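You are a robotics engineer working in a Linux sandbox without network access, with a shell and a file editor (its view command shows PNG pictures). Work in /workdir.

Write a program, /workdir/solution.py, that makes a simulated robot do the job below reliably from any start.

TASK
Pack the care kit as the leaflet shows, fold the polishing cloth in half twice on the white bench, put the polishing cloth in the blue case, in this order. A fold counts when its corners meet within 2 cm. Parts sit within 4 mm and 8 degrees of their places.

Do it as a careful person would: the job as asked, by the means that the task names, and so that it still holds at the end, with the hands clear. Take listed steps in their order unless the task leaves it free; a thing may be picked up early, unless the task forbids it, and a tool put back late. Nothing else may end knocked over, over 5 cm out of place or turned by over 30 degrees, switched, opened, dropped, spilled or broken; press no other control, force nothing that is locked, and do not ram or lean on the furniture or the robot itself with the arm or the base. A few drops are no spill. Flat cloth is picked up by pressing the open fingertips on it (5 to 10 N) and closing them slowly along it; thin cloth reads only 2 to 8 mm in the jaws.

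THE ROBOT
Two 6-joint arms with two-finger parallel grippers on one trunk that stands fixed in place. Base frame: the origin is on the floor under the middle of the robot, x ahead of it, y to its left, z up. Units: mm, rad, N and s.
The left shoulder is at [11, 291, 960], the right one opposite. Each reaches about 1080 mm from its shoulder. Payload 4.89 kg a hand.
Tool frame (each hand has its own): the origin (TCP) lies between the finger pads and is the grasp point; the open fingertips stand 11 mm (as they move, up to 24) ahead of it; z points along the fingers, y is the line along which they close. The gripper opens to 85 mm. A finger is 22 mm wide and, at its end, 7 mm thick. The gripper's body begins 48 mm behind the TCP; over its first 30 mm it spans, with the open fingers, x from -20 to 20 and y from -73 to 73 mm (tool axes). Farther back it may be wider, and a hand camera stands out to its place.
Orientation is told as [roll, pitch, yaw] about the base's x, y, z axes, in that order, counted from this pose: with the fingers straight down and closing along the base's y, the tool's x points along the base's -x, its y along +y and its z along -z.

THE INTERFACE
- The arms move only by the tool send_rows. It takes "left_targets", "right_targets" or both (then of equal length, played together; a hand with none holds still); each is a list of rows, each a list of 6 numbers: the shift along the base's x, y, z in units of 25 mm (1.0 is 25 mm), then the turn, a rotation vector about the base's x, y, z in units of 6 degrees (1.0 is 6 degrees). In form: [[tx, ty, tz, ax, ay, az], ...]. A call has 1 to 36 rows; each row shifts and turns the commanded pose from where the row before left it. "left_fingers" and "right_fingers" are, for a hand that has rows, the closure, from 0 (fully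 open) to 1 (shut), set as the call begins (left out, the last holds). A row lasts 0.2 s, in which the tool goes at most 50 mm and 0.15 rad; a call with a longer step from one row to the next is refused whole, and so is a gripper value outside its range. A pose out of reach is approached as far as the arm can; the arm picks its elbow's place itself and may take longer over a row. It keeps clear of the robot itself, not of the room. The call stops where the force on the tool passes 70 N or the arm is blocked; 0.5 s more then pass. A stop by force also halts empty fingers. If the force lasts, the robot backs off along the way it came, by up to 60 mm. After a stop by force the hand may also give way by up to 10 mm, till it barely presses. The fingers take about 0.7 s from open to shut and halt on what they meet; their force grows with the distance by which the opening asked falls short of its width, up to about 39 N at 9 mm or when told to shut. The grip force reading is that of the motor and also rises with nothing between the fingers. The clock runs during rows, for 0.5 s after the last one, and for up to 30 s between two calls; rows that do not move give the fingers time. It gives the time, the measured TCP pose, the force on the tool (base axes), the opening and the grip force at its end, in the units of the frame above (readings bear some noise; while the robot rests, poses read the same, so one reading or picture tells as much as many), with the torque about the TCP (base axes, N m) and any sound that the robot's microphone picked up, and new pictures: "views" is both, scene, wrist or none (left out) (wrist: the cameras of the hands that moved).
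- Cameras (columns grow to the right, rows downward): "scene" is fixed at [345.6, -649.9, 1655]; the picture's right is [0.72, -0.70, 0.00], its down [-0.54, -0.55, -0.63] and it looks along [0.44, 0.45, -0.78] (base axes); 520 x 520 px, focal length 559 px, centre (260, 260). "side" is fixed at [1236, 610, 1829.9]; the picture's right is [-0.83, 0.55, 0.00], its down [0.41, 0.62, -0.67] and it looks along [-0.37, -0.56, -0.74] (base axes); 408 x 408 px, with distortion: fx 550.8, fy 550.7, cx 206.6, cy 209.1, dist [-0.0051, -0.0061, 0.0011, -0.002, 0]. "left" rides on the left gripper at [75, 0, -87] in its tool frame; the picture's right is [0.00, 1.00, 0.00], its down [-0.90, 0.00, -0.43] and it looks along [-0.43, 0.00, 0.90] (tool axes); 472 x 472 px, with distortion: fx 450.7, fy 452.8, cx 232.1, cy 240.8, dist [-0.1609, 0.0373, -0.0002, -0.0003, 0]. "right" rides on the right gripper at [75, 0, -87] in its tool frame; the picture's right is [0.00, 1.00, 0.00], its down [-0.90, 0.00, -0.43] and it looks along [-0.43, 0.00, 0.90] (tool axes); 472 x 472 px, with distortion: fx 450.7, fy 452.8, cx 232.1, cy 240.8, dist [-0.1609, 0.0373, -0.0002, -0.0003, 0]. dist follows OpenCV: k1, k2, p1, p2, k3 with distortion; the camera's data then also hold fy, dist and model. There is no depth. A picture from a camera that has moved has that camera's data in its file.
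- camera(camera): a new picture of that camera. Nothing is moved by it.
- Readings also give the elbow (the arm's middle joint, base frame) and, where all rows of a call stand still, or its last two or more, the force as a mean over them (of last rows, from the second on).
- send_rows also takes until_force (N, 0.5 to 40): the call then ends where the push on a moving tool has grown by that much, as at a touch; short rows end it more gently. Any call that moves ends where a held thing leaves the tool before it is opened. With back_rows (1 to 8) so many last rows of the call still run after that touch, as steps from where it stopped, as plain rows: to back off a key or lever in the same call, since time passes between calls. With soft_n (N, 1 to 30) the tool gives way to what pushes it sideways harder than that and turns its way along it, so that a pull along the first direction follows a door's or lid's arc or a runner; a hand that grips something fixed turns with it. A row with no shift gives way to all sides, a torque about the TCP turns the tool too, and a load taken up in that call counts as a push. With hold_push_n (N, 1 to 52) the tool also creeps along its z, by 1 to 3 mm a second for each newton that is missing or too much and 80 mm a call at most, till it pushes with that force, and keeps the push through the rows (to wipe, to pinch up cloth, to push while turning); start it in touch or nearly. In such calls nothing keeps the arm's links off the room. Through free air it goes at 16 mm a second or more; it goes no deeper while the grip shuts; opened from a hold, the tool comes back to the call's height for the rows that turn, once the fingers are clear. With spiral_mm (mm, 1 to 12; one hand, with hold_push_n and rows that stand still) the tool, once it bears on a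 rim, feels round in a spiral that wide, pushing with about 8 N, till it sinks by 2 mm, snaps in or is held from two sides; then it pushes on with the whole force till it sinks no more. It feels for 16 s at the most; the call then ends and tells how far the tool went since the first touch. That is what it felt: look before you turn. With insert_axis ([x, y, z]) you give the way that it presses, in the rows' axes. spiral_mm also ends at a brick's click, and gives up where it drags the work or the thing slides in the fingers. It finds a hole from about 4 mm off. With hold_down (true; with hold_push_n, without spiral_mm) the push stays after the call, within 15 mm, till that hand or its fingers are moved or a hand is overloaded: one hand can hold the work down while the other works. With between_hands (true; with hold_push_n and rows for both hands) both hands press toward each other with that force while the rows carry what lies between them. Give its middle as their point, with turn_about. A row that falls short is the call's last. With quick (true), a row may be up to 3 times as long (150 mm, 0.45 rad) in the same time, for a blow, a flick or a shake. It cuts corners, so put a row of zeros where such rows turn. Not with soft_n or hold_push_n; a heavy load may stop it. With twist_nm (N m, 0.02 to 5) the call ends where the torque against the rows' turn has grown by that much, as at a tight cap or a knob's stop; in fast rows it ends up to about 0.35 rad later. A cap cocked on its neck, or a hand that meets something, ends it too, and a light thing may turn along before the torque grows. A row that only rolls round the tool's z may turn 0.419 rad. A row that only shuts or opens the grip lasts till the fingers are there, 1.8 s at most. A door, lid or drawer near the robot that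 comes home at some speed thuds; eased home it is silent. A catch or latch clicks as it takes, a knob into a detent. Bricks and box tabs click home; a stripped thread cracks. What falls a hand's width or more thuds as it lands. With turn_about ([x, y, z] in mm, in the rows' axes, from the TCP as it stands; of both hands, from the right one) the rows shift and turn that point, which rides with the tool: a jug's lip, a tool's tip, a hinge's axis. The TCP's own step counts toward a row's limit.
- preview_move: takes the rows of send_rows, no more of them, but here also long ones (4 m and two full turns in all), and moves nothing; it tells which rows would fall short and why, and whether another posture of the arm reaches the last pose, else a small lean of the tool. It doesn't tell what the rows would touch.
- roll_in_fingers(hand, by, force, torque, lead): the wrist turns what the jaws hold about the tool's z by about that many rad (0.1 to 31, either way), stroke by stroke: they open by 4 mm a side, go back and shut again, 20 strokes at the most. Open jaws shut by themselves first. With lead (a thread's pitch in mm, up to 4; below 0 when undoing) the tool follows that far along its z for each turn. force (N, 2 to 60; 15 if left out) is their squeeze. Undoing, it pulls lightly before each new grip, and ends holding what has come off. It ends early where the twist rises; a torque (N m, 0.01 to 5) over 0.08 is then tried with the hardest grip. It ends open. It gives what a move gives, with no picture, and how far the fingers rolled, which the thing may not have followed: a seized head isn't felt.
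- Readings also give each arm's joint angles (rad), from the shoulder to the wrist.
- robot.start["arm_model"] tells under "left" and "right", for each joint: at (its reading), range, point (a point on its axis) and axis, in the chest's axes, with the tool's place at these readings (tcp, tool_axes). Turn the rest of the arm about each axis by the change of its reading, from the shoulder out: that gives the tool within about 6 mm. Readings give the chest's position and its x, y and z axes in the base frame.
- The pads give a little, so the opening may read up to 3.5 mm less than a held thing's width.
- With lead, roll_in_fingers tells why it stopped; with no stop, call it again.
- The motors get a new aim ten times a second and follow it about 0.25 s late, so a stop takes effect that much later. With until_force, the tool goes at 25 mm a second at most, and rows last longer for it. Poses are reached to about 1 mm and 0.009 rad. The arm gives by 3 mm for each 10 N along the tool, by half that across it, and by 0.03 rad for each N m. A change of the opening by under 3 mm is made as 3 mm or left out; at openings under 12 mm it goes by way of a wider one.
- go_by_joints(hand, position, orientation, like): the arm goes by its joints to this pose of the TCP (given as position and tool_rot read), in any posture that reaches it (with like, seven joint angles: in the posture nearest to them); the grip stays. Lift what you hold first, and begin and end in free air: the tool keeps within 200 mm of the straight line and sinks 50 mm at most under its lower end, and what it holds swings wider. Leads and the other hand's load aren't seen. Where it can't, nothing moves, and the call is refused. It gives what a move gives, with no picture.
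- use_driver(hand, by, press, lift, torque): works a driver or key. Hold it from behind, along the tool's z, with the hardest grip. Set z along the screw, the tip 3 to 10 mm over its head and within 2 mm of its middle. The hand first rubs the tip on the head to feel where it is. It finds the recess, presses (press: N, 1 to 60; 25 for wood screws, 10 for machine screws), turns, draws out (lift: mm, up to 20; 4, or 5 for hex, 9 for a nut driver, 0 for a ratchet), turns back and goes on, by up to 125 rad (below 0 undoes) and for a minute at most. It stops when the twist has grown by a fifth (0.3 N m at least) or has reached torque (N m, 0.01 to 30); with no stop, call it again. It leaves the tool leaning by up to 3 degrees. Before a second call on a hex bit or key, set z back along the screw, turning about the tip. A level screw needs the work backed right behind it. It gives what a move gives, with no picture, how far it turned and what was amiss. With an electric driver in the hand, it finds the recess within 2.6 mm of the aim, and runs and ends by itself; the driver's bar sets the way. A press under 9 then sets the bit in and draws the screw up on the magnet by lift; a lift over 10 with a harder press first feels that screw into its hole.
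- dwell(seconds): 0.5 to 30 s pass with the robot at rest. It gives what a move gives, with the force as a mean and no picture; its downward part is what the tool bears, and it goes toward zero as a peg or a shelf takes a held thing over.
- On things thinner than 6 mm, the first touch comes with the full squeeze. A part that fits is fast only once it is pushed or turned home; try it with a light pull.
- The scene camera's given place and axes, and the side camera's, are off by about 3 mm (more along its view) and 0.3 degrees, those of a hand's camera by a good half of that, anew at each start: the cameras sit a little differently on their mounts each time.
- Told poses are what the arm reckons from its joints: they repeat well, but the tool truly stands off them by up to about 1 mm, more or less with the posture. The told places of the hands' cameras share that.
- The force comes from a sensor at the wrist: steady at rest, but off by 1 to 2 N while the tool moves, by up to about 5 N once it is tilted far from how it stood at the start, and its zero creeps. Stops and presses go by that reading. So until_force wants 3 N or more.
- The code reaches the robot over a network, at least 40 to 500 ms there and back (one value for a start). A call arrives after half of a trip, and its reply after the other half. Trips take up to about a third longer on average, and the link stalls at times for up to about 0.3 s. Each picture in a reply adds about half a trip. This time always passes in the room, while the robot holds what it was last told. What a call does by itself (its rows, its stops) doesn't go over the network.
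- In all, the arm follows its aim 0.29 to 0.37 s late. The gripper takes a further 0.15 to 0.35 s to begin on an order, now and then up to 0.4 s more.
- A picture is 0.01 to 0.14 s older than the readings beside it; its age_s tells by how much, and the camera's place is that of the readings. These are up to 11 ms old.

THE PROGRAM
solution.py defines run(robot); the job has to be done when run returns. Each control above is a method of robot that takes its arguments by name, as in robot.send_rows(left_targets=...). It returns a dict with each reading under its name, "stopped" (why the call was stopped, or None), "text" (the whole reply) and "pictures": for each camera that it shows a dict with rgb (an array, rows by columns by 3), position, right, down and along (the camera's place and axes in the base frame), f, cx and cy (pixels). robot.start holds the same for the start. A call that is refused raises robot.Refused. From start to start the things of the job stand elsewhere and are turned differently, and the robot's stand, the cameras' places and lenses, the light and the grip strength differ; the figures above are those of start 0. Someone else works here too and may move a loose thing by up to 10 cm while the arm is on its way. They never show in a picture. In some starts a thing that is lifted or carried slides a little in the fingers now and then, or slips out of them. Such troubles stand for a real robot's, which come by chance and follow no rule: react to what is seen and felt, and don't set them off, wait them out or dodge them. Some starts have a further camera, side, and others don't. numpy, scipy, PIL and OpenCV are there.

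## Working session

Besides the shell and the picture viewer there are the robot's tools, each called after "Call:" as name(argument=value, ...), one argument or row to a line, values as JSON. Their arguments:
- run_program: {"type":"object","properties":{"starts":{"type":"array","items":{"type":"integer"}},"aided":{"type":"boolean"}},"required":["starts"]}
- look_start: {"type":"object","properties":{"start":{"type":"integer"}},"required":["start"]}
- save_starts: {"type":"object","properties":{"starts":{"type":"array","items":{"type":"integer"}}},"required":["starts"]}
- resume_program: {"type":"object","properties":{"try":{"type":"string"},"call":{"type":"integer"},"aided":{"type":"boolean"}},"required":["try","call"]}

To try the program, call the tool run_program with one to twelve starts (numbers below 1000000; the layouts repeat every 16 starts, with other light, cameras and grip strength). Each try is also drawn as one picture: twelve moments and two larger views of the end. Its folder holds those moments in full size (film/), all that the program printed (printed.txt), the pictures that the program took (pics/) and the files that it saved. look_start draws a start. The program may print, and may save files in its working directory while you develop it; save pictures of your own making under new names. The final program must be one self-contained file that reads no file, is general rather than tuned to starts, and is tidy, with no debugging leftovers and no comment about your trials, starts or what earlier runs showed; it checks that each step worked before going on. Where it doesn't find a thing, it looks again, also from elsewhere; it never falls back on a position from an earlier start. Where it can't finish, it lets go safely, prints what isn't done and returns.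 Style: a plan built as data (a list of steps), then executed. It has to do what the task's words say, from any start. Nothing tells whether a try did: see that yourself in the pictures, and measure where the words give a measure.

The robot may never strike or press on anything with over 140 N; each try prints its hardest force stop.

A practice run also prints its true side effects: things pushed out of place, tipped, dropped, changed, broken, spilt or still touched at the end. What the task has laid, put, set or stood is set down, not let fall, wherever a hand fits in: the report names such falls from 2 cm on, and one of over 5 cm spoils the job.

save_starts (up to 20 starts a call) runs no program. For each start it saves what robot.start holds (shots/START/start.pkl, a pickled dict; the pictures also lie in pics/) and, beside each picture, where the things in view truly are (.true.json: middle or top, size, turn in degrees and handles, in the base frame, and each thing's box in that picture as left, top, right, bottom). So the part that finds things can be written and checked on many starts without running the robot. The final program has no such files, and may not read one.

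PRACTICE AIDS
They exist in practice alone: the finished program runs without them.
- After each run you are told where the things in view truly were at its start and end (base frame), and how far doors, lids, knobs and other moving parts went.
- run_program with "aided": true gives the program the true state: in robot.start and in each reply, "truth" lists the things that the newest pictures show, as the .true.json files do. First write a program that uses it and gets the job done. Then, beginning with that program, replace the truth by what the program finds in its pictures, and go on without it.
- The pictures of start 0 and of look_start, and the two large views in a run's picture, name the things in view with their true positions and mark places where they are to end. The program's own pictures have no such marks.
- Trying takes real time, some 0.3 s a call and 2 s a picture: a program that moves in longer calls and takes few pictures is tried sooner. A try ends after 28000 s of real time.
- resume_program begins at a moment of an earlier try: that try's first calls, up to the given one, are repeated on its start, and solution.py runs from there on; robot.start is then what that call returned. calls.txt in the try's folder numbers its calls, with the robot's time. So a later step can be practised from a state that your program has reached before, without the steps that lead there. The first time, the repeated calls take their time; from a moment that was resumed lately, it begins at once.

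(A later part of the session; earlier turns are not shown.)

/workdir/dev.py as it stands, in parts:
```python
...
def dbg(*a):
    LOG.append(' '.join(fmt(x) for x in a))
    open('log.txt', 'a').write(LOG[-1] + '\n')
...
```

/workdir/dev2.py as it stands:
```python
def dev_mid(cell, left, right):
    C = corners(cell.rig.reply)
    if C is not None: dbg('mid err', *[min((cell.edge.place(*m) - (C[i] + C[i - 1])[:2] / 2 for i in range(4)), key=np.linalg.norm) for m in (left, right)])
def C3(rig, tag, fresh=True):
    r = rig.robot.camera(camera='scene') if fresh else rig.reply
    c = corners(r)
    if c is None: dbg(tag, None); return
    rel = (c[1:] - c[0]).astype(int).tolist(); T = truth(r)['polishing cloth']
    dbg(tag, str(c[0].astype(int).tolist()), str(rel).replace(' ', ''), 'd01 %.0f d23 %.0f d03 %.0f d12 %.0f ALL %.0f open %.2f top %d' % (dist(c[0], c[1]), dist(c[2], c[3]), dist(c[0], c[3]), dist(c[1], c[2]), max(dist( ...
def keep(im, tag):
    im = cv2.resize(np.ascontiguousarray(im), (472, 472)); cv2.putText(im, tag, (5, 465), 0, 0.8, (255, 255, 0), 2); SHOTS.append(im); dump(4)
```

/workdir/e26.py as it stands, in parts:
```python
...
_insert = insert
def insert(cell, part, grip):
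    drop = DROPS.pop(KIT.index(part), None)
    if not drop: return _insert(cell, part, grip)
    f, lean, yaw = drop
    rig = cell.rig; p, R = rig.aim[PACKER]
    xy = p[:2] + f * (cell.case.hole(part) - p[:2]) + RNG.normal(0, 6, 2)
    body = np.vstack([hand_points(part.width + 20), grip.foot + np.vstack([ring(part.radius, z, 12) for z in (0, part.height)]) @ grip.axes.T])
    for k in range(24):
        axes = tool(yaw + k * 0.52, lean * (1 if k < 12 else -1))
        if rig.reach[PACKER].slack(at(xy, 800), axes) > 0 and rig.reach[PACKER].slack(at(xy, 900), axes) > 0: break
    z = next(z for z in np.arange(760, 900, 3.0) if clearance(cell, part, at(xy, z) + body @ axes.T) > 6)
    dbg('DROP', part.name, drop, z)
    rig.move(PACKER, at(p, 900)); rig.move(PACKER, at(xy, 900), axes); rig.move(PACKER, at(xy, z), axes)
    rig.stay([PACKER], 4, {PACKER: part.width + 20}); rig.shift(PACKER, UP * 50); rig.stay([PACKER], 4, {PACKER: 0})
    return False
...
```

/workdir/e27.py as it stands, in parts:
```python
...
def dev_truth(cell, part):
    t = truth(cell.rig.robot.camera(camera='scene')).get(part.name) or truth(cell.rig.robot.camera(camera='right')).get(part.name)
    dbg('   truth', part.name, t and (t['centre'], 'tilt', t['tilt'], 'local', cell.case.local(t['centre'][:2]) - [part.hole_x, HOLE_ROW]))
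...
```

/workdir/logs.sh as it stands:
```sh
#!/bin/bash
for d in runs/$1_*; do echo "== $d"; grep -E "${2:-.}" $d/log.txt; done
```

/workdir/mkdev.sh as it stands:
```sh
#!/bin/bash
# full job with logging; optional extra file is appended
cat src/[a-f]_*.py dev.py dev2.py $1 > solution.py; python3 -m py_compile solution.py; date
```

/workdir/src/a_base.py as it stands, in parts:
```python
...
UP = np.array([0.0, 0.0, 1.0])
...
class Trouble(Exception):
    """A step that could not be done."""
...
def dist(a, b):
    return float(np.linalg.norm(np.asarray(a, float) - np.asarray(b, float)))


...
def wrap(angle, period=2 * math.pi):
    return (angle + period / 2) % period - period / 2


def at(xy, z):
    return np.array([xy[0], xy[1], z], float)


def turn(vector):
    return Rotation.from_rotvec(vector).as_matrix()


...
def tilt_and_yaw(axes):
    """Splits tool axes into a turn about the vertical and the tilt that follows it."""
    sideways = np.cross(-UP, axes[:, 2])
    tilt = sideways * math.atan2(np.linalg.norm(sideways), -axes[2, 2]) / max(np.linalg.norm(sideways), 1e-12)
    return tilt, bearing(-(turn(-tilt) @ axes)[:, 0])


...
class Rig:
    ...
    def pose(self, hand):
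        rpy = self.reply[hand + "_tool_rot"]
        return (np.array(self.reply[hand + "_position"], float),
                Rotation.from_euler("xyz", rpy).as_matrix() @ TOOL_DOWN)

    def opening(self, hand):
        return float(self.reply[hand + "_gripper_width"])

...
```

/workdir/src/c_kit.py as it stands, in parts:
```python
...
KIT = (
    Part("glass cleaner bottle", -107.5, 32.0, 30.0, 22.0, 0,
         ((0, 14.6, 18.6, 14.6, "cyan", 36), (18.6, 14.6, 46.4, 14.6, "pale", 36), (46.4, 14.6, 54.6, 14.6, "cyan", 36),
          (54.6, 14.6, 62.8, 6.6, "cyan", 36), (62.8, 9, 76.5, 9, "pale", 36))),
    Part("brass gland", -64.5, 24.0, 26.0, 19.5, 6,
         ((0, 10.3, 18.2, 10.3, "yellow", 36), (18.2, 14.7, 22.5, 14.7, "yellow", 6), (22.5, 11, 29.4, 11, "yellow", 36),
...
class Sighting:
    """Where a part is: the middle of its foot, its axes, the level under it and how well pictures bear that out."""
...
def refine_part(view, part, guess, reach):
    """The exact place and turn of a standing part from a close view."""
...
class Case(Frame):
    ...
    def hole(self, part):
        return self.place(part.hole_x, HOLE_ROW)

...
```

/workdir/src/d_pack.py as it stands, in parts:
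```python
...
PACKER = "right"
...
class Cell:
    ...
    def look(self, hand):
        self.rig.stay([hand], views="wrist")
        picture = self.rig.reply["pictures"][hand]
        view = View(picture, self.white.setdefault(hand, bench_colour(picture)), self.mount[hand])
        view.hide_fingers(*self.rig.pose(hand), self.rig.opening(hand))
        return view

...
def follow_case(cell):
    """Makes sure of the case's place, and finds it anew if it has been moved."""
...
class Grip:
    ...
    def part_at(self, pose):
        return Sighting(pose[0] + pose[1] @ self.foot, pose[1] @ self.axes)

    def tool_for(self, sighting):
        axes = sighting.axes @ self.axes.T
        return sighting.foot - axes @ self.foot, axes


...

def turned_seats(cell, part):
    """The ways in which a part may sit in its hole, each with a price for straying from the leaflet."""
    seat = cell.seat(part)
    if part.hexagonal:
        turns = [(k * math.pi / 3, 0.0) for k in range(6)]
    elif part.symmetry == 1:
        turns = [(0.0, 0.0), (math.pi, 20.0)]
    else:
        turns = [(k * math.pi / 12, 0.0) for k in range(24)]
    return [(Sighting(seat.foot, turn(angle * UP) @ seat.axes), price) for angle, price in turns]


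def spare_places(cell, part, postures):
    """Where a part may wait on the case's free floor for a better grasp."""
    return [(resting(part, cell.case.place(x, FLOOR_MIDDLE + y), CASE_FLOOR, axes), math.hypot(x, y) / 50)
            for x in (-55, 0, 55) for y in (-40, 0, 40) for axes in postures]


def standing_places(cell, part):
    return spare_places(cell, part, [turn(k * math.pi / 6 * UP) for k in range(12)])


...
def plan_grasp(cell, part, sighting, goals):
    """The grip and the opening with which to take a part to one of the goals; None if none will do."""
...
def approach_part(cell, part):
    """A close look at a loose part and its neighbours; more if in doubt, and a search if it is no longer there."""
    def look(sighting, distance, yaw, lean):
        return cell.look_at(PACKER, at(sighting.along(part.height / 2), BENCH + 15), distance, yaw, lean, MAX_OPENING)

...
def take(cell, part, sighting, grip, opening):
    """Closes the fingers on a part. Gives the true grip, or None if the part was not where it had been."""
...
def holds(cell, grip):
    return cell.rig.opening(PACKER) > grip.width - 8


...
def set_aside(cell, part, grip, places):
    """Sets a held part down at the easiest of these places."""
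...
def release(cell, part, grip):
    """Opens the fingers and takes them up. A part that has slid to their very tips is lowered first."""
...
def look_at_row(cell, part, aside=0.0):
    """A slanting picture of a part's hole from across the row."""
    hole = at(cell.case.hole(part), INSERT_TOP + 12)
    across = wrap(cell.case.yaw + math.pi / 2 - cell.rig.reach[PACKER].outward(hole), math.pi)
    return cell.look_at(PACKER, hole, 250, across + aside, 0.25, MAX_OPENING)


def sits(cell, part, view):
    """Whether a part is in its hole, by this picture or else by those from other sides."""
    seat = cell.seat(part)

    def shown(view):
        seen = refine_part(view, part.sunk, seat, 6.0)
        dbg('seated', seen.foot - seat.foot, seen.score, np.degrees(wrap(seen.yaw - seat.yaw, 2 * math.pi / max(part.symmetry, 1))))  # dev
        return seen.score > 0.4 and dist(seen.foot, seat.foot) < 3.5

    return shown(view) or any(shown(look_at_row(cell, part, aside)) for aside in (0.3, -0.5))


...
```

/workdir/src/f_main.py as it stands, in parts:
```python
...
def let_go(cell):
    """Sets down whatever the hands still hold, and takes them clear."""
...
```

```bash
cd /workdir && ./logs.sh 040 "SLID|held|hole|LOST|truth|follow|CORR|PACK|aside|spiral|carry" | cut -c1-150 | grep -v "truly held"
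```

```text
== runs/040_start111
SLID 23 30.1
held [0.27 -0.10 -23.0] 0.89
hole [0.18 -0.01] 1.88
PACKED glass cleaner bottle 34.3 [0.00 0.00] 0.00
held [-0.12 -0.30 1.00] 0.75
hole [-0.25 -0.01] 0.62
PACKED brass gland 29.5 [0.00 0.00] 0.00
CASE CORRUPTED
held [0.69 0.19 -1.00] 0.75
hole [0.00 0.00] 0.00
aside [0.16 0.48 -0.10] True
follow [[-16.1 -24.2] 0.07]
follow fit [-1.13 -0.37] -0.00 3.90
held [0.02 -0.29 -1.00] 0.75
hole [0.10 -0.43] 0.50
PACKED grease tub 81.3 [-0.17 0.07] -0.00
held [-0.04 -0.05 -1.00] 0.66
hole [0.24 0.03] 2.48
PACKED stopping plug 29.7 [-0.17 0.07] -0.00
held [-0.34 0.16 1.00] 0.83
hole [-0.15 0.24] 1.57
PACKED drying capsule 29.9 [-0.17 0.07] -0.00
CASE CORRUPTED
held [-0.17 -0.05 0.00] 0.89
hole [0.00 0.00] 0.00
aside [0.47 -0.04 0.10] True
follow [[31.6 1.83] -0.03]
follow fit [-1.99 -0.92] -0.00 1.00
held [-0.19 -0.22 1.00] 0.88
hole [-0.00 -0.08] 0.55
PACKED touch-up paint pot 78.6 [-0.52 -0.09] -0.00
== runs/040_start112
SLID 29 18.0
LOST None 18.0
   truth glass cleaner bottle [[971.0 -163.0 803.0] tilt 0 local [-116.1 65.2]]
follow [[-0.88 1.01] 0.00]
follow fit [0.00 0.07] -0.00 5.88
held [-0.20 -0.10 1.00] 0.69
hole [0.49 -0.06] 2.20
PACKED glass cleaner bottle 72.1 [0.00 0.07] -0.00
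held [0.02 0.09 0.00] 0.62
hole [0.36 0.03] 2.60
PACKED brass gland 28.3 [0.00 0.07] -0.00
CASE CORRUPTED
held [-0.37 0.10 0.00] 0.80
hole [0.00 0.00] 0.00
aside [0.65 0.07 0.00] True
follow [[-23.3 -20.1] -0.07]
follow fit [0.68 0.10] 0.00 3.90
held [-0.21 0.00 -0.00] 0.80
hole [0.41 0.05] 1.25
PACKED grease tub 86.5 [-0.25 0.07] -0.00
held [-0.77 -0.16 0.00] 0.72
hole [-0.15 0.13] 0.60
PACKED stopping plug 50.0 [-0.25 0.07] -0.00
held [0.12 -0.15 -1.00] 0.77
hole [0.03 -0.13] 1.57
PACKED drying capsule 30.8 [-0.25 0.07] -0.00
CASE CORRUPTED
held [0.20 -0.11 -0.00] 0.90
hole [0.00 0.00] 0.00
aside [-1.15 -0.66 0.10] True
follow [[-10.0 30.4] 0.10]
follow fit [0.09 -2.76] 0.00 1.00
held [0.28 0.04 0.00] 0.91
hole [0.23 -0.01] 0.55
PACKED touch-up paint pot 80.4 [-1.20 -0.94] 0.01
== runs/040_start113
SLID 46 17.7
LOST None 17.7
   truth glass cleaner bottle [[866.0 -116.0 807.0] tilt 0 local [149.0 237.9]]
follow [[0.41 -0.70] 0.00]
follow fit [-0.05 -0.11] -0.00 5.33
held [0.05 -0.22 -0.00] 0.81
hole [-0.36 -0.13] 0.55
PACKED glass cleaner bottle 75.3 [-0.05 -0.11] -0.00
held [0.28 -0.07 0.00] 0.61
hole [-0.13 -0.01] 0.65
PACKED brass gland 28.7 [-0.05 -0.11] -0.00
CASE CORRUPTED
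held [0.80 -0.52 1.00] 0.68
hole [0.00 0.00] 0.00
aside [-0.80 0.30 -0.10] True
follow [[-26.3 -13.6] 0.07]
follow fit [-0.72 0.72] 0.00 4.00
LOST stopped in row 17 (right hand): the held thing left the tool; the commanded pose is now the measured one 0.00
   truth grease tub [[718.0 -312.0 762.0] tilt 0 local [-1.60 1.06]]
PACKED grease tub 101.4 [0.06 -0.13] 0.00
held [-0.17 0.23 -0.00] 0.69
hole [-0.57 0.25] 0.68
PACKED stopping plug 25.9 [0.06 -0.13] 0.00
held [0.15 -0.06 0.00] 0.78
hole [-0.07 -0.05] 1.62
PACKED drying capsule 29.5 [0.06 -0.13] 0.00
CASE CORRUPTED
held [-0.01 -0.07 0.00] 0.90
hole [0.00 0.00] 0.00
aside [0.19 -0.23 -0.30] True
follow [[-17.6 -24.3] -0.03]
follow fit [-1.68 2.68] 0.00 1.00
held [-0.25 -0.80 1.00] 0.87
hole [-0.50 -0.35] 0.55
PACKED touch-up paint pot 81.0 [-0.79 1.87] -0.01
```

```bash
cd /workdir && cat runs/03[4-9]*/log.txt runs/040*/log.txt | grep "^seated" | awk '$NF!="0.00"{print $NF, $(NF-1)}' | sort -n | awk '{printf "%s(%s) ", $1, $2}' | fold -w 200 | (head -4; echo ...; tail -4); cat runs/03[4-9]*/log.txt runs/040*/log.txt | grep "^seated" | awk '$NF!="0.00"' | wc -l
```

```text
-67.3(0.41) -60.3(0.22) -59.4(0.42) -50.3(0.44) -46.4(0.38) -28.2(0.17) -24.1(0.13) -12.1(0.65) -2.81(0.72) -2.59(0.61) -2.59(0.69) -2.44(0.67) -2.26(0.57) -2.18(0.66) -2.01(0.62) -1.83(0.77) -1.59(0.
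84) -1.51(0.77) -1.18(0.71) -1.03(0.82) -0.97(0.78) -0.94(0.77) -0.83(0.76) -0.80(0.66) -0.80(0.71) -0.72(0.60) -0.72(0.74) -0.71(0.80) -0.70(0.80) -0.70(0.85) -0.68(0.78) -0.65(0.76) -0.63(0.80) -0.6
1(0.52) -0.59(0.50) -0.53(0.73) -0.52(0.70) -0.52(0.74) -0.51(0.73) -0.47(0.69) -0.46(0.76) -0.43(0.62) -0.42(0.66) -0.40(0.80) -0.39(0.75) -0.35(0.79) -0.33(0.74) -0.32(0.71) -0.31(0.71) -0.30(0.80) 
-0.30(0.82) -0.27(0.74) -0.26(0.62) -0.25(0.77) -0.21(0.74) -0.18(0.78) -0.17(0.80) -0.16(0.80) -0.15(0.78) -0.15(0.80) -0.14(0.77) -0.14(0.84) -0.12(0.76) -0.12(0.81) -0.11(0.66) -0.11(0.75) -0.08(0.
...
133
```

```bash
cd /workdir && for f in runs/03[4-9]*/log.txt runs/040*/log.txt; do awk -v f=$f '/^(brass|grease|stopping|glass|drying|touch-up|PACKED|LOST|DROP)/{last=$1" "$2} /^seated/{ if ($NF+0>3.5 || $NF+0<-3.5) print f, last, $0}' $f; done; grep -A3 "LOST stopped" runs/040_start113/log.txt
```

```text
runs/037_start116/log.txt LOST None seated [2.20 5.23 0.00] 0.22 -60.3
runs/037_start116/log.txt LOST None seated [-1.19 11.3 0.00] 0.44 -50.3
runs/037_start116/log.txt LOST None seated [-4.43 10.1 0.00] 0.41 -67.3
runs/038_start110/log.txt LOST None seated [5.74 2.97 0.00] 0.05 5.98
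runs/038_start110/log.txt LOST None seated [-4.80 -7.05 0.00] 0.13 -24.1
runs/038_start110/log.txt LOST None seated [-11.2 -3.75 0.00] 0.17 -28.2
runs/038_start116/log.txt LOST None seated [4.42 5.40 0.00] 0.23 123.6
runs/038_start116/log.txt LOST None seated [3.18 11.4 0.00] 0.38 -46.4
runs/038_start116/log.txt LOST None seated [0.90 11.1 0.00] 0.42 -59.4
runs/039_start113/log.txt LOST None seated [-1.01 1.17 0.00] 0.65 -12.1
runs/040_start111/log.txt PACKED touch-up seated [0.62 -0.48 0.00] 0.73 4.12
LOST stopped in row 17 (right hand): the held thing left the tool; the commanded pose is now the measured one 0.00
   truth grease tub [[718.0 -312.0 762.0] tilt 0 local [-1.60 1.06]]
seated [-0.58 0.72 0.00] 0.82 0.83
PACKED grease tub 101.4 [0.06 -0.13] 0.00
```

```bash
cd /workdir && python3 - <<'E'
p='src/d_pack.py'; s=open(p).read()
def sub(a,b):
    global s
    assert s.count(a)==1,(a,s.count(a)); s=s.replace(a,b)
i=s.index('def turned_seats'); j=s.index('def spare_places')
s=s[:i]+'''def turned_seats(cell, part):
    """The ways in which a part may sit in its hole as the leaflet shows it, all at the same price."""
    seat, count = cell.seat(part), part.symmetry or 24
    return [(Sighting(seat.foot, turn(k * 2 * math.pi / count * UP) @ seat.axes), 0.0) for k in range(count)]


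'''+s[j:]
i=s.index('def sits(cell')
s=s[:i]+'''def in_hole(cell, part, view):
    """A part as it sits in its hole, by this picture or else by those from other sides; None if it doesn't."""
    seat = cell.seat(part)
    for aside in (0.0, 0.3, -0.5):
        seen = refine_part(look_at_row(cell, part, aside) if aside else view, part.sunk, seat, 6.0)
        dbg('seated', seen.foot - seat.foot, seen.score, np.degrees(wrap(seen.yaw - seat.yaw, 2 * math.pi / max(part.symmetry, 1))))  # dev
        if seen.score > 0.4 and dist(seen.foot, seat.foot) < 3.5:
            return seen
    return None


def askew(cell, part, seen):
    return part.symmetry and abs(wrap(seen.yaw - cell.case.yaw, 2 * math.pi / part.symmetry)) > math.radians(6.5)


def plan_move(cell, part, sighting):
    """Where a part goes next and with what grasp: its hole, or first the case's floor if it lies or is hard to get at."""
    for places in (turned_seats, standing_places, lying_places)[not sighting.upright:]:
        plan = plan_grasp(cell, part, sighting, places(cell, part))
        if plan:
            dbg(part.name, sighting.foot, sighting.score, tilt_and_yaw(plan[0].tool_for(sighting)[1]), plan[0].width, plan[1], places.__name__)  # dev
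            return places, plan
    raise Trouble(f"the {part.name} is out of reach")


def pack(cell, part):
    """Moves one part until it sits in its hole. If the hole isn't where it was, the part is put back meanwhile."""
    seated, case_checked = None, False
    for _ in range(8):
        sighting = seated or approach_part(cell, part)
        places, plan = plan_move(cell, part, sighting)
        grip = take(cell, part, sighting, *plan)
        if grip:
            if places is not turned_seats:
                set_aside(cell, part, grip, places(cell, part))
            elif not insert(cell, part, grip, case_checked) and holds(cell, grip):
                set_aside(cell, part, grip, [(sighting, -10.0)] + standing_places(cell, part))
            if not holds(cell, grip): dbg('LOST', cell.rig.reply['stopped'], cell.rig.opening(PACKER)); dev_truth(cell, part)  # dev
            cell.parts[part] = grip.part_at(cell.rig.pose(PACKER))
            release(cell, part, grip)
        at_hole = dist(cell.parts[part].foot[:2], cell.case.hole(part)) < 25
        seated = at_hole and in_hole(cell, part, cell.look(PACKER))
        if seated and not askew(cell, part, seated):
            break
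        if grip and places is turned_seats and not seated:
            follow_case(cell)
            case_checked = True
    if not seated:
        raise Trouble(f"the {part.name} is not in its hole")
    if askew(cell, part, seated):
        print(f"Not done: the {part.name} sits in its hole, but turned.")
    cell.packed.append(part)


def check_kit(cell):
    """Looks along the packed row, and packs again what is not in its hole."""
    for parts in (KIT[:3], KIT[3:]):
        view = look_at_row(cell, parts[1])
        for part in parts:
            if not in_hole(cell, part, view):
                cell.packed.remove(part)
                cell.parts[part] = cell.seat(part)
                pack(cell, part)
'''
open(p,'w').write(s)
E
cat > e28.py <<'E'
import os, re
N = int(re.search(r'start(\d+)', os.getcwd()).group(1))
RNG = np.random.default_rng(N)
TURN = {1: 0.4, 2: RNG.uniform(0.3, 6.0), 3: -0.3}
_insert = insert
def insert(cell, part, grip, checked):
    a = TURN.pop(KIT.index(part), 0)
    if a:
        dbg('TURNED', a); grip.axes = grip.axes @ turn(a * UP)
    return _insert(cell, part, grip, checked)
_pack = pack
def pack(cell, part):
    t0 = cell.rig.reply['time_s']
    try: _pack(cell, part); dbg('PACKED', part.name, cell.rig.reply['time_s'] - t0)
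    except Trouble as e:
        dbg('PACKFAIL', str(e)); dev_truth(cell, part); let_go(cell); cell.packed.append(part)
PLAN = [(s[0], pack, s[2]) if s[1] is _pack else s for s in PLAN[:7]]
E
./mkdev.sh e28.py
```

```text
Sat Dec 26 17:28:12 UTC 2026
```

Call:
run_program(
  starts=[111,112,113],
  aided=true,
)

```text
start 111: the program ran to its end; ended at 262 s after 165 calls; force stops 0; side effects: none; picture: runs/041_start111/film.png
truly, at the start (base frame, mm): care case middle [654.0, -444.0, 752.0], turned 87.0 degrees; glass cleaner bottle middle [677.0, -207.0, 778.0], turned -46.0 degrees; brass gland middle [416.0, -237.0, 759.0], turned -67.0 degrees; grease tub middle [556.0, -254.0, 758.0], turned -23.0 degrees; stopping plug middle [490.0, -138.0, 754.0], turned -103.0 degrees; drying capsule middle [468.0, -261.0, 761.0], turned -65.0 degrees; touch-up paint pot middle [451.0, -45.0, 758.0], turned 17.0 degrees; polishing cloth middle [652.0, 76.0, 741.0], its own corners [[460.0, 237.0, 741.0], [494.0, -105.0, 741.0], [835.0, -78.0, 741.0], [801.0, 264.0, 741.0]], 100% lying open; white bench top [757.0, -50.0, 740.0], turned -90.0 degrees; blue case top [685.0, -445.0, 744.0], turned 87.0 degrees
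truly, at the end (base frame, mm): care case middle [654.0, -444.0, 752.0], turned 87.0 degrees; glass cleaner bottle middle [536.0, -545.0, 782.0], turned -79.0 degrees; brass gland middle [539.0, -502.0, 763.0], turned -93.0 degrees; grease tub middle [542.0, -459.0, 762.0], turned 88.0 degrees; stopping plug middle [544.0, -416.0, 758.0], turned 147.0 degrees; drying capsule middle [468.0, -261.0, 761.0], turned -65.0 degrees; touch-up paint pot middle [451.0, -45.0, 758.0], turned 17.0 degrees; polishing cloth middle [652.0, 76.0, 741.0], its own corners [[460.0, 237.0, 741.0], [494.0, -105.0, 741.0], [835.0, -78.0, 741.0], [801.0, 264.0, 741.0]], 100% lying open; white bench top [757.0, -50.0, 740.0], turned -90.0 degrees; blue case top [685.0, -445.0, 744.0], turned 87.0 degrees
The kit is packed, and the folded cloth is in the case.

start 112: the program ran to its end; ended at 234 s after 154 calls; force stops 0; side effects: none; picture: runs/041_start112/film.png
truly, at the start (base frame, mm): care case middle [815.0, -401.0, 752.0], turned -85.0 degrees; glass cleaner bottle middle [970.0, -164.0, 778.0], turned -120.0 degrees; brass gland middle [699.0, -196.0, 759.0], turned -137.0 degrees; grease tub middle [870.0, -186.0, 758.0], turned 66.0 degrees; stopping plug middle [612.0, -363.0, 754.0], turned 4.0 degrees; drying capsule middle [622.0, -228.0, 761.0], turned 98.0 degrees; touch-up paint pot middle [768.0, -155.0, 758.0], turned 46.0 degrees; polishing cloth middle [798.0, 104.0, 741.0], its own corners [[606.0, 265.0, 741.0], [640.0, -77.0, 741.0], [980.0, -50.0, 741.0], [947.0, 291.0, 741.0]], 100% lying open; white bench top [907.0, -50.0, 740.0], turned -90.0 degrees; blue case top [784.0, -404.0, 744.0], turned -85.0 degrees
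truly, at the end (base frame, mm): care case middle [815.0, -401.0, 752.0], turned -85.0 degrees; glass cleaner bottle middle [917.0, -285.0, 782.0], turned -85.0 degrees; brass gland middle [920.0, -328.0, 763.0], turned 155.0 degrees; grease tub middle [925.0, -370.0, 762.0], turned -85.0 degrees; stopping plug middle [928.0, -413.0, 758.0], turned -25.0 degrees; drying capsule middle [622.0, -228.0, 761.0], turned 98.0 degrees; touch-up paint pot middle [768.0, -155.0, 758.0], turned 46.0 degrees; polishing cloth middle [798.0, 104.0, 741.0], its own corners [[606.0, 265.0, 741.0], [640.0, -77.0, 741.0], [980.0, -50.0, 741.0], [947.0, 291.0, 741.0]], 100% lying open; white bench top [907.0, -50.0, 740.0], turned -90.0 degrees; blue case top [784.0, -404.0, 744.0], turned -85.0 degrees
The kit is packed, and the folded cloth is in the case.

start 113: the program ran to its end; ended at 253 s after 165 calls; force stops 0; side effects: none; picture: runs/041_start113/film.png
truly, at the start (base frame, mm): care case middle [697.0, -425.0, 752.0], turned -22.0 degrees; glass cleaner bottle middle [867.0, -116.0, 778.0], turned -82.0 degrees; brass gland middle [492.0, -12.0, 759.0], turned 122.0 degrees; grease tub middle [801.0, -184.0, 758.0], turned -148.0 degrees; stopping plug middle [649.0, -151.0, 754.0], turned -33.0 degrees; drying capsule middle [492.0, -87.0, 761.0], turned 12.0 degrees; touch-up paint pot middle [497.0, -166.0, 758.0], turned 34.0 degrees; polishing cloth middle [690.0, 109.0, 741.0], its own corners [[504.0, 276.0, 741.0], [526.0, -67.0, 741.0], [867.0, -51.0, 741.0], [845.0, 291.0, 741.0]], 100% lying open; white bench top [807.0, 0.0, 740.0], turned -90.0 degrees; blue case top [685.0, -453.0, 744.0], turned -22.0 degrees
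truly, at the end (base frame, mm): care case middle [697.0, -425.0, 752.0], turned -22.0 degrees; glass cleaner bottle middle [638.0, -281.0, 782.0], turned -89.0 degrees; brass gland middle [678.0, -297.0, 763.0], turned 98.0 degrees; grease tub middle [718.0, -312.0, 762.0], turned -22.0 degrees; stopping plug middle [758.0, -328.0, 758.0], turned -82.0 degrees; drying capsule middle [492.0, -87.0, 761.0], turned 12.0 degrees; touch-up paint pot middle [497.0, -166.0, 758.0], turned 34.0 degrees; polishing cloth middle [690.0, 109.0, 741.0], its own corners [[504.0, 276.0, 741.0], [526.0, -67.0, 741.0], [867.0, -51.0, 741.0], [845.0, 291.0, 741.0]], 100% lying open; white bench top [807.0, 0.0, 740.0], turned -90.0 degrees; blue case top [685.0, -453.0, 744.0], turned -22.0 degrees
The kit is packed, and the folded cloth is in the case.
```

```bash
cd /workdir && ./logs.sh 041 "TURNED|^pre|^at|^width|seated|LOST|PACK|aside|spiral|carry|touch" | cut -c1-110 | head -60
```

```text
== runs/041_start111
best touch-up paint pot [453.1 -46.2 740.0] 0.75
pre [-0.64 -0.35 0.00] 0.90 0.00
at [0.38 -0.09 0.00] 0.83 [-0.66 1.27 -0.23]
width 0.10 37.6 [-0.40 0.40 -0.50]
seated [-0.48 0.52 0.00] 0.81 0.00
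PACKED glass cleaner bottle 29.9
pre [0.11 -0.78 0.00] 0.91 -1.33
at [-0.01 0.10 0.00] 0.74 [-0.25 -0.07 -0.30]
width -0.10 37.8 [-0.30 0.30 0.00]
TURNED 0.40
seated [0.20 0.11 0.00] 0.83 -22.5
pre [0.03 0.04 0.00] 0.75 -0.12
at [-0.16 0.03 0.00] 0.58 [-0.53 0.59 -0.10]
width -0.10 37.6 [0.20 0.20 -0.10]
seated [-0.46 -0.82 0.00] 0.83 0.13
PACKED brass gland 54.5
pre [-0.33 -0.30 0.00] 0.81 0.00
at [-0.14 -0.15 0.00] 0.81 [-0.79 -0.89 0.85]
width 0.00 37.9 [-0.80 -0.20 -1.00]
TURNED 1.18
aside [-1.18 -0.62 0.00] True
pre [-0.03 -0.24 0.00] 0.81 0.00
at [0.01 0.37 0.00] 0.80 [0.84 -0.64 0.85]
width 0.50 37.4 [0.10 -0.30 -0.20]
seated [0.32 -0.65 0.00] 0.76 0.15
PACKED grease tub 76.9
pre [0.14 0.07 0.00] 0.95 -0.79
at [0.04 -0.12 0.00] 0.89 [0.09 0.23 0.60]
width 0.20 38.2 [-0.10 -0.20 0.20]
TURNED -0.30
seated [1.16 -1.31 0.00] 0.76 17.0
pre [0.24 -0.05 0.00] 0.75 0.02
at [-0.01 0.23 0.00] 0.48 [-0.60 0.45 0.40]
width 0.20 37.8 [0.20 -0.20 0.20]
seated [-0.06 0.38 0.00] 0.90 -0.15
PACKED stopping plug 55.5
== runs/041_start112
best touch-up paint pot [764.9 -153.9 740.0] 0.90
pre [0.11 -0.06 0.00] 0.87 0.00
at [0.73 0.14 0.00] 0.68 [0.65 0.74 0.12]
width 0.00 41.0 [0.00 -0.40 0.40]
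seated [0.21 -0.64 0.00] 0.79 0.00
PACKED glass cleaner bottle 29.1
pre [0.54 -0.29 0.00] 0.84 -0.18
at [0.10 0.10 0.00] 0.69 [-0.59 -0.60 0.00]
width 0.10 41.0 [0.10 0.00 0.20]
TURNED 0.40
seated [-0.21 0.07 0.00] 0.62 -24.0
pre [0.04 -0.20 0.00] 0.61 0.72
at [-0.21 -0.04 0.00] 0.52 [-0.06 -0.75 0.50]
width 0.10 40.1 [0.30 0.60 0.40]
seated [-0.65 -0.68 0.00] 0.72 0.09
PACKED brass gland 52.1
pre [0.29 0.16 0.00] 0.83 0.00
at [0.00 -0.27 0.00] 0.82 [-0.29 0.24 -0.15]
width 0.00 40.2 [0.20 0.10 0.00]
TURNED 0.96
seated [-0.68 -0.00 0.00] 0.84 -55.1
pre [0.10 0.07 0.00] 0.83 0.00
```

```bash
cd /workdir && sed -i 's/def insert(cell, part, grip):/def insert(cell, part, grip, checked):/; s/return _insert(cell, part, grip)/return _insert(cell, part, grip, checked)/' e26.py && ./mkdev.sh e26.py
```

```text
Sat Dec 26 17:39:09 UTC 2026
```

Call:
run_program(
  starts=[100,101,102,103,104,105],
  aided=true,
)

```text
start 100: the program ran to its end; ended at 632 s after 315 calls; force stops 0; side effects: none; picture: runs/042_start100/film.png
truly, at the start (base frame, mm): care case middle [771.0, -457.0, 752.0], turned -157.0 degrees; glass cleaner bottle middle [796.0, -159.0, 778.0], turned 46.0 degrees; brass gland middle [953.0, -210.0, 759.0], turned -60.0 degrees; grease tub middle [892.0, -194.0, 758.0], turned -55.0 degrees; stopping plug middle [663.0, -172.0, 754.0], turned -176.0 degrees; drying capsule middle [667.0, -226.0, 761.0], turned 141.0 degrees; touch-up paint pot middle [809.0, -236.0, 758.0], turned 78.0 degrees; polishing cloth middle [768.0, 102.0, 741.0], its own corners [[569.0, 254.0, 741.0], [618.0, -86.0, 741.0], [957.0, -44.0, 741.0], [908.0, 296.0, 741.0]], 100% lying open; white bench top [907.0, -50.0, 740.0], turned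 -90.0 degrees; blue case top [759.0, -429.0, 744.0], turned -157.0 degrees
truly, at the end (base frame, mm): care case middle [771.0, -457.0, 752.0], turned -157.0 degrees; glass cleaner bottle middle [914.0, -517.0, 782.0], turned -6.0 degrees; brass gland middle [875.0, -534.0, 763.0], turned 24.0 degrees; grease tub middle [834.0, -552.0, 762.0], turned -156.0 degrees; stopping plug middle [795.0, -569.0, 758.0], turned 143.0 degrees; drying capsule middle [756.0, -585.0, 765.0], turned 80.0 degrees; touch-up paint pot middle [716.0, -602.0, 762.0], turned 179.0 degrees; polishing cloth middle [768.0, 102.0, 741.0], its own corners [[569.0, 254.0, 741.0], [618.0, -86.0, 741.0], [957.0, -44.0, 741.0], [908.0, 296.0, 741.0]], 100% lying open; white bench top [907.0, -50.0, 740.0], turned -90.0 degrees; blue case top [759.0, -429.0, 744.0], turned -157.0 degrees
The kit is packed, and the folded cloth is in the case.

start 101: the program ran to its end; ended at 696 s after 397 calls; force stops 0; side effects: none; picture: runs/042_start101/film.png
truly, at the start (base frame, mm): care case middle [730.0, -358.0, 752.0], turned 28.0 degrees; glass cleaner bottle middle [884.0, -10.0, 778.0], turned -70.0 degrees; brass gland middle [593.0, -16.0, 759.0], turned 21.0 degrees; grease tub middle [903.0, -93.0, 758.0], turned 141.0 degrees; stopping plug middle [598.0, -73.0, 754.0], turned -85.0 degrees; drying capsule middle [718.0, -105.0, 761.0], turned -62.0 degrees; touch-up paint pot middle [793.0, -41.0, 758.0], turned -95.0 degrees; polishing cloth middle [728.0, 262.0, 741.0], its own corners [[524.0, 407.0, 741.0], [585.0, 69.0, 741.0], [922.0, 122.0, 741.0], [862.0, 460.0, 741.0]], 100% lying open; white bench top [857.0, 100.0, 740.0], turned -90.0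 degrees; blue case top [745.0, -385.0, 744.0], turned 28.0 degrees
truly, at the end (base frame, mm): care case middle [730.0, -355.0, 752.0], turned 28.0 degrees; glass cleaner bottle middle [582.0, -308.0, 782.0], turned -19.0 degrees; brass gland middle [620.0, -287.0, 763.0], turned 88.0 degrees; grease tub middle [659.0, -266.0, 762.0], turned 29.0 degrees; stopping plug middle [697.0, -246.0, 758.0], turned -92.0 degrees; drying capsule middle [776.0, -392.0, 757.0], turned -96.0 degrees; touch-up paint pot middle [772.0, -204.0, 762.0], turned 3.0 degrees; polishing cloth middle [728.0, 262.0, 741.0], its own corners [[524.0, 407.0, 741.0], [585.0, 69.0, 741.0], [922.0, 122.0, 741.0], [862.0, 460.0, 741.0]], 100% lying open; white bench top [857.0, 100.0, 740.0], turned -90.0 degrees; blue case top [745.0, -382.0, 744.0], turned 28.0 degrees
The kit is packed, and the folded cloth is in the case.

start 102: the program ran to its end; ended at 667 s after 369 calls; force stops 0; side effects: none; picture: runs/042_start102/film.png
truly, at the start (base frame, mm): care case middle [740.0, -456.0, 752.0], turned -23.0 degrees; glass cleaner bottle middle [768.0, -183.0, 778.0], turned 35.0 degrees; brass gland middle [574.0, -163.0, 759.0], turned -7.0 degrees; grease tub middle [964.0, -234.0, 758.0], turned 131.0 degrees; stopping plug middle [858.0, -147.0, 754.0], turned -122.0 degrees; drying capsule middle [864.0, -227.0, 761.0], turned -180.0 degrees; touch-up paint pot middle [685.0, -150.0, 758.0], turned -164.0 degrees; polishing cloth middle [777.0, 79.0, 741.0], its own corners [[591.0, 247.0, 741.0], [612.0, -96.0, 741.0], [953.0, -82.0, 741.0], [933.0, 261.0, 741.0]], 100% lying open; white bench top [907.0, -50.0, 740.0], turned -90.0 degrees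; blue case top [728.0, -485.0, 744.0], turned -23.0 degrees
truly, at the end (base frame, mm): care case middle [740.0, -456.0, 752.0], turned -23.0 degrees; glass cleaner bottle middle [654.0, -361.0, 765.0], turned -5.0 degrees; brass gland middle [725.0, -328.0, 763.0], turned -24.0 degrees; grease tub middle [764.0, -344.0, 762.0], turned -22.0 degrees; stopping plug middle [803.0, -362.0, 758.0], turned -83.0 degrees; drying capsule middle [843.0, -379.0, 765.0], turned -112.0 degrees; touch-up paint pot middle [882.0, -395.0, 762.0], turned 139.0 degrees; polishing cloth middle [777.0, 79.0, 741.0], its own corners [[591.0, 247.0, 741.0], [612.0, -96.0, 741.0], [953.0, -82.0, 741.0], [933.0, 261.0, 741.0]], 100% lying open; white bench top [907.0, -50.0, 740.0], turned -90.0 degrees; blue case top [728.0, -485.0, 744.0], turned -23.0 degrees
The kit is packed, and the folded cloth is in the case.

start 103: the program ran to its end; ended at 898 s after 460 calls; force stops 0; side effects: none; picture: runs/042_start103/film.png
truly, at the start (base frame, mm): care case middle [656.0, -445.0, 752.0], turned 1.0 degrees; glass cleaner bottle middle [845.0, -246.0, 778.0], turned -112.0 degrees; brass gland middle [688.0, -246.0, 759.0], turned 56.0 degrees; grease tub middle [819.0, -182.0, 758.0], turned -77.0 degrees; stopping plug middle [733.0, -193.0, 754.0], turned 159.0 degrees; drying capsule middle [868.0, -390.0, 761.0], turned 100.0 degrees; touch-up paint pot middle [559.0, -234.0, 758.0], turned 43.0 degrees; polishing cloth middle [650.0, 48.0, 741.0], its own corners [[459.0, 210.0, 741.0], [491.0, -132.0, 741.0], [832.0, -107.0, 741.0], [800.0, 235.0, 741.0]], 100% lying open; white bench top [807.0, -100.0, 740.0], turned -90.0 degrees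; blue case top [657.0, -476.0, 744.0], turned 1.0 degrees
truly, at the end (base frame, mm): care case middle [656.0, -445.0, 752.0], turned 1.0 degrees; glass cleaner bottle middle [545.0, -337.0, 782.0], turned -128.0 degrees; brass gland middle [588.0, -335.0, 763.0], turned 2.0 degrees; grease tub middle [632.0, -334.0, 762.0], turned 1.0 degrees; stopping plug middle [675.0, -333.0, 758.0], turned 122.0 degrees; drying capsule middle [717.0, -332.0, 765.0], turned -153.0 degrees; touch-up paint pot middle [760.0, -332.0, 762.0], turned 119.0 degrees; polishing cloth middle [650.0, 48.0, 741.0], its own corners [[459.0, 210.0, 741.0], [491.0, -132.0, 741.0], [832.0, -107.0, 741.0], [800.0, 235.0, 741.0]], 100% lying open; white bench top [807.0, -100.0, 740.0], turned -90.0 degrees; blue case top [657.0, -476.0, 744.0], turned 1.0 degrees
The kit is packed, and the folded cloth is in the case.

start 104: the program ran to its end; ended at 636 s after 331 calls; force stops 0; side effects: none; picture: runs/042_start104/film.png
truly, at the start (base frame, mm): care case middle [772.0, -370.0, 752.0], turned 0.0 degrees; glass cleaner bottle middle [964.0, -80.0, 778.0], turned -56.0 degrees; brass gland middle [816.0, -162.0, 759.0], turned 47.0 degrees; grease tub middle [898.0, -150.0, 758.0], turned -17.0 degrees; stopping plug middle [611.0, -173.0, 754.0], turned -170.0 degrees; drying capsule middle [614.0, -108.0, 761.0], turned -95.0 degrees; touch-up paint pot middle [714.0, -121.0, 758.0], turned -138.0 degrees; polishing cloth middle [777.0, 184.0, 741.0], its own corners [[628.0, 385.0, 741.0], [581.0, 45.0, 741.0], [918.0, -8.0, 741.0], [965.0, 332.0, 741.0]], 100% lying open; white bench top [907.0, 0.0, 740.0], turned -90.0 degrees; blue case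 top [772.0, -401.0, 744.0], turned 0.0 degrees
truly, at the end (base frame, mm): care case middle [772.0, -370.0, 752.0], turned 0.0 degrees; glass cleaner bottle middle [665.0, -259.0, 782.0], turned -141.0 degrees; brass gland middle [761.0, -388.0, 757.0], turned -112.0 degrees; grease tub middle [747.0, -261.0, 768.0], turned 132.0 degrees; stopping plug middle [794.0, -259.0, 758.0], turned 120.0 degrees; drying capsule middle [837.0, -259.0, 765.0], turned -170.0 degrees; touch-up paint pot middle [880.0, -258.0, 762.0], turned -164.0 degrees; polishing cloth middle [777.0, 184.0, 741.0], its own corners [[628.0, 385.0, 741.0], [581.0, 45.0, 741.0], [918.0, -8.0, 741.0], [965.0, 332.0, 741.0]], 100% lying open; white bench top [907.0, 0.0, 740.0], turned -90.0 degrees; blue case top [772.0, -401.0, 744.0], turned 0.0 degrees
The kit is packed, and the folded cloth is in the case.

start 105: the program ran to its end; ended at 885 s after 369 calls; force stops 0; side effects: none; picture: runs/042_start105/film.png
truly, at the start (base frame, mm): care case middle [794.0, -437.0, 752.0], turned -25.0 degrees; glass cleaner bottle middle [1016.0, -274.0, 778.0], turned 44.0 degrees; brass gland middle [648.0, -57.0, 759.0], turned -170.0 degrees; grease tub middle [921.0, -193.0, 758.0], turned 11.0 degrees; stopping plug middle [660.0, -155.0, 754.0], turned -44.0 degrees; drying capsule middle [702.0, -207.0, 761.0], turned 147.0 degrees; touch-up paint pot middle [810.0, -182.0, 758.0], turned -132.0 degrees; polishing cloth middle [831.0, 104.0, 741.0], its own corners [[658.0, 285.0, 741.0], [660.0, -56.0, 751.0], [995.0, -69.0, 741.0], [1000.0, 274.0, 741.0]], 100% lying open; white bench top [957.0, -50.0, 740.0], turned -90.0 degrees; blue case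 top [781.0, -465.0, 744.0], turned -25.0 degrees
truly, at the end (base frame, mm): care case middle [794.0, -437.0, 752.0], turned -25.0 degrees; glass cleaner bottle middle [744.0, -291.0, 782.0], turned 173.0 degrees; brass gland middle [782.0, -309.0, 763.0], turned 156.0 degrees; grease tub middle [822.0, -327.0, 762.0], turned -24.0 degrees; stopping plug middle [861.0, -345.0, 758.0], turned -85.0 degrees; drying capsule middle [899.0, -364.0, 765.0], turned 143.0 degrees; touch-up paint pot middle [940.0, -380.0, 762.0], turned 81.0 degrees; polishing cloth middle [831.0, 104.0, 741.0], its own corners [[658.0, 285.0, 741.0], [656.0, -57.0, 743.0], [995.0, -69.0, 741.0], [1000.0, 274.0, 741.0]], 100% lying open; white bench top [957.0, -50.0, 740.0], turned -90.0 degrees; blue case top [781.0, -465.0, 744.0], turned -25.0 degrees
The kit is packed, and the folded cloth is in the case.
```

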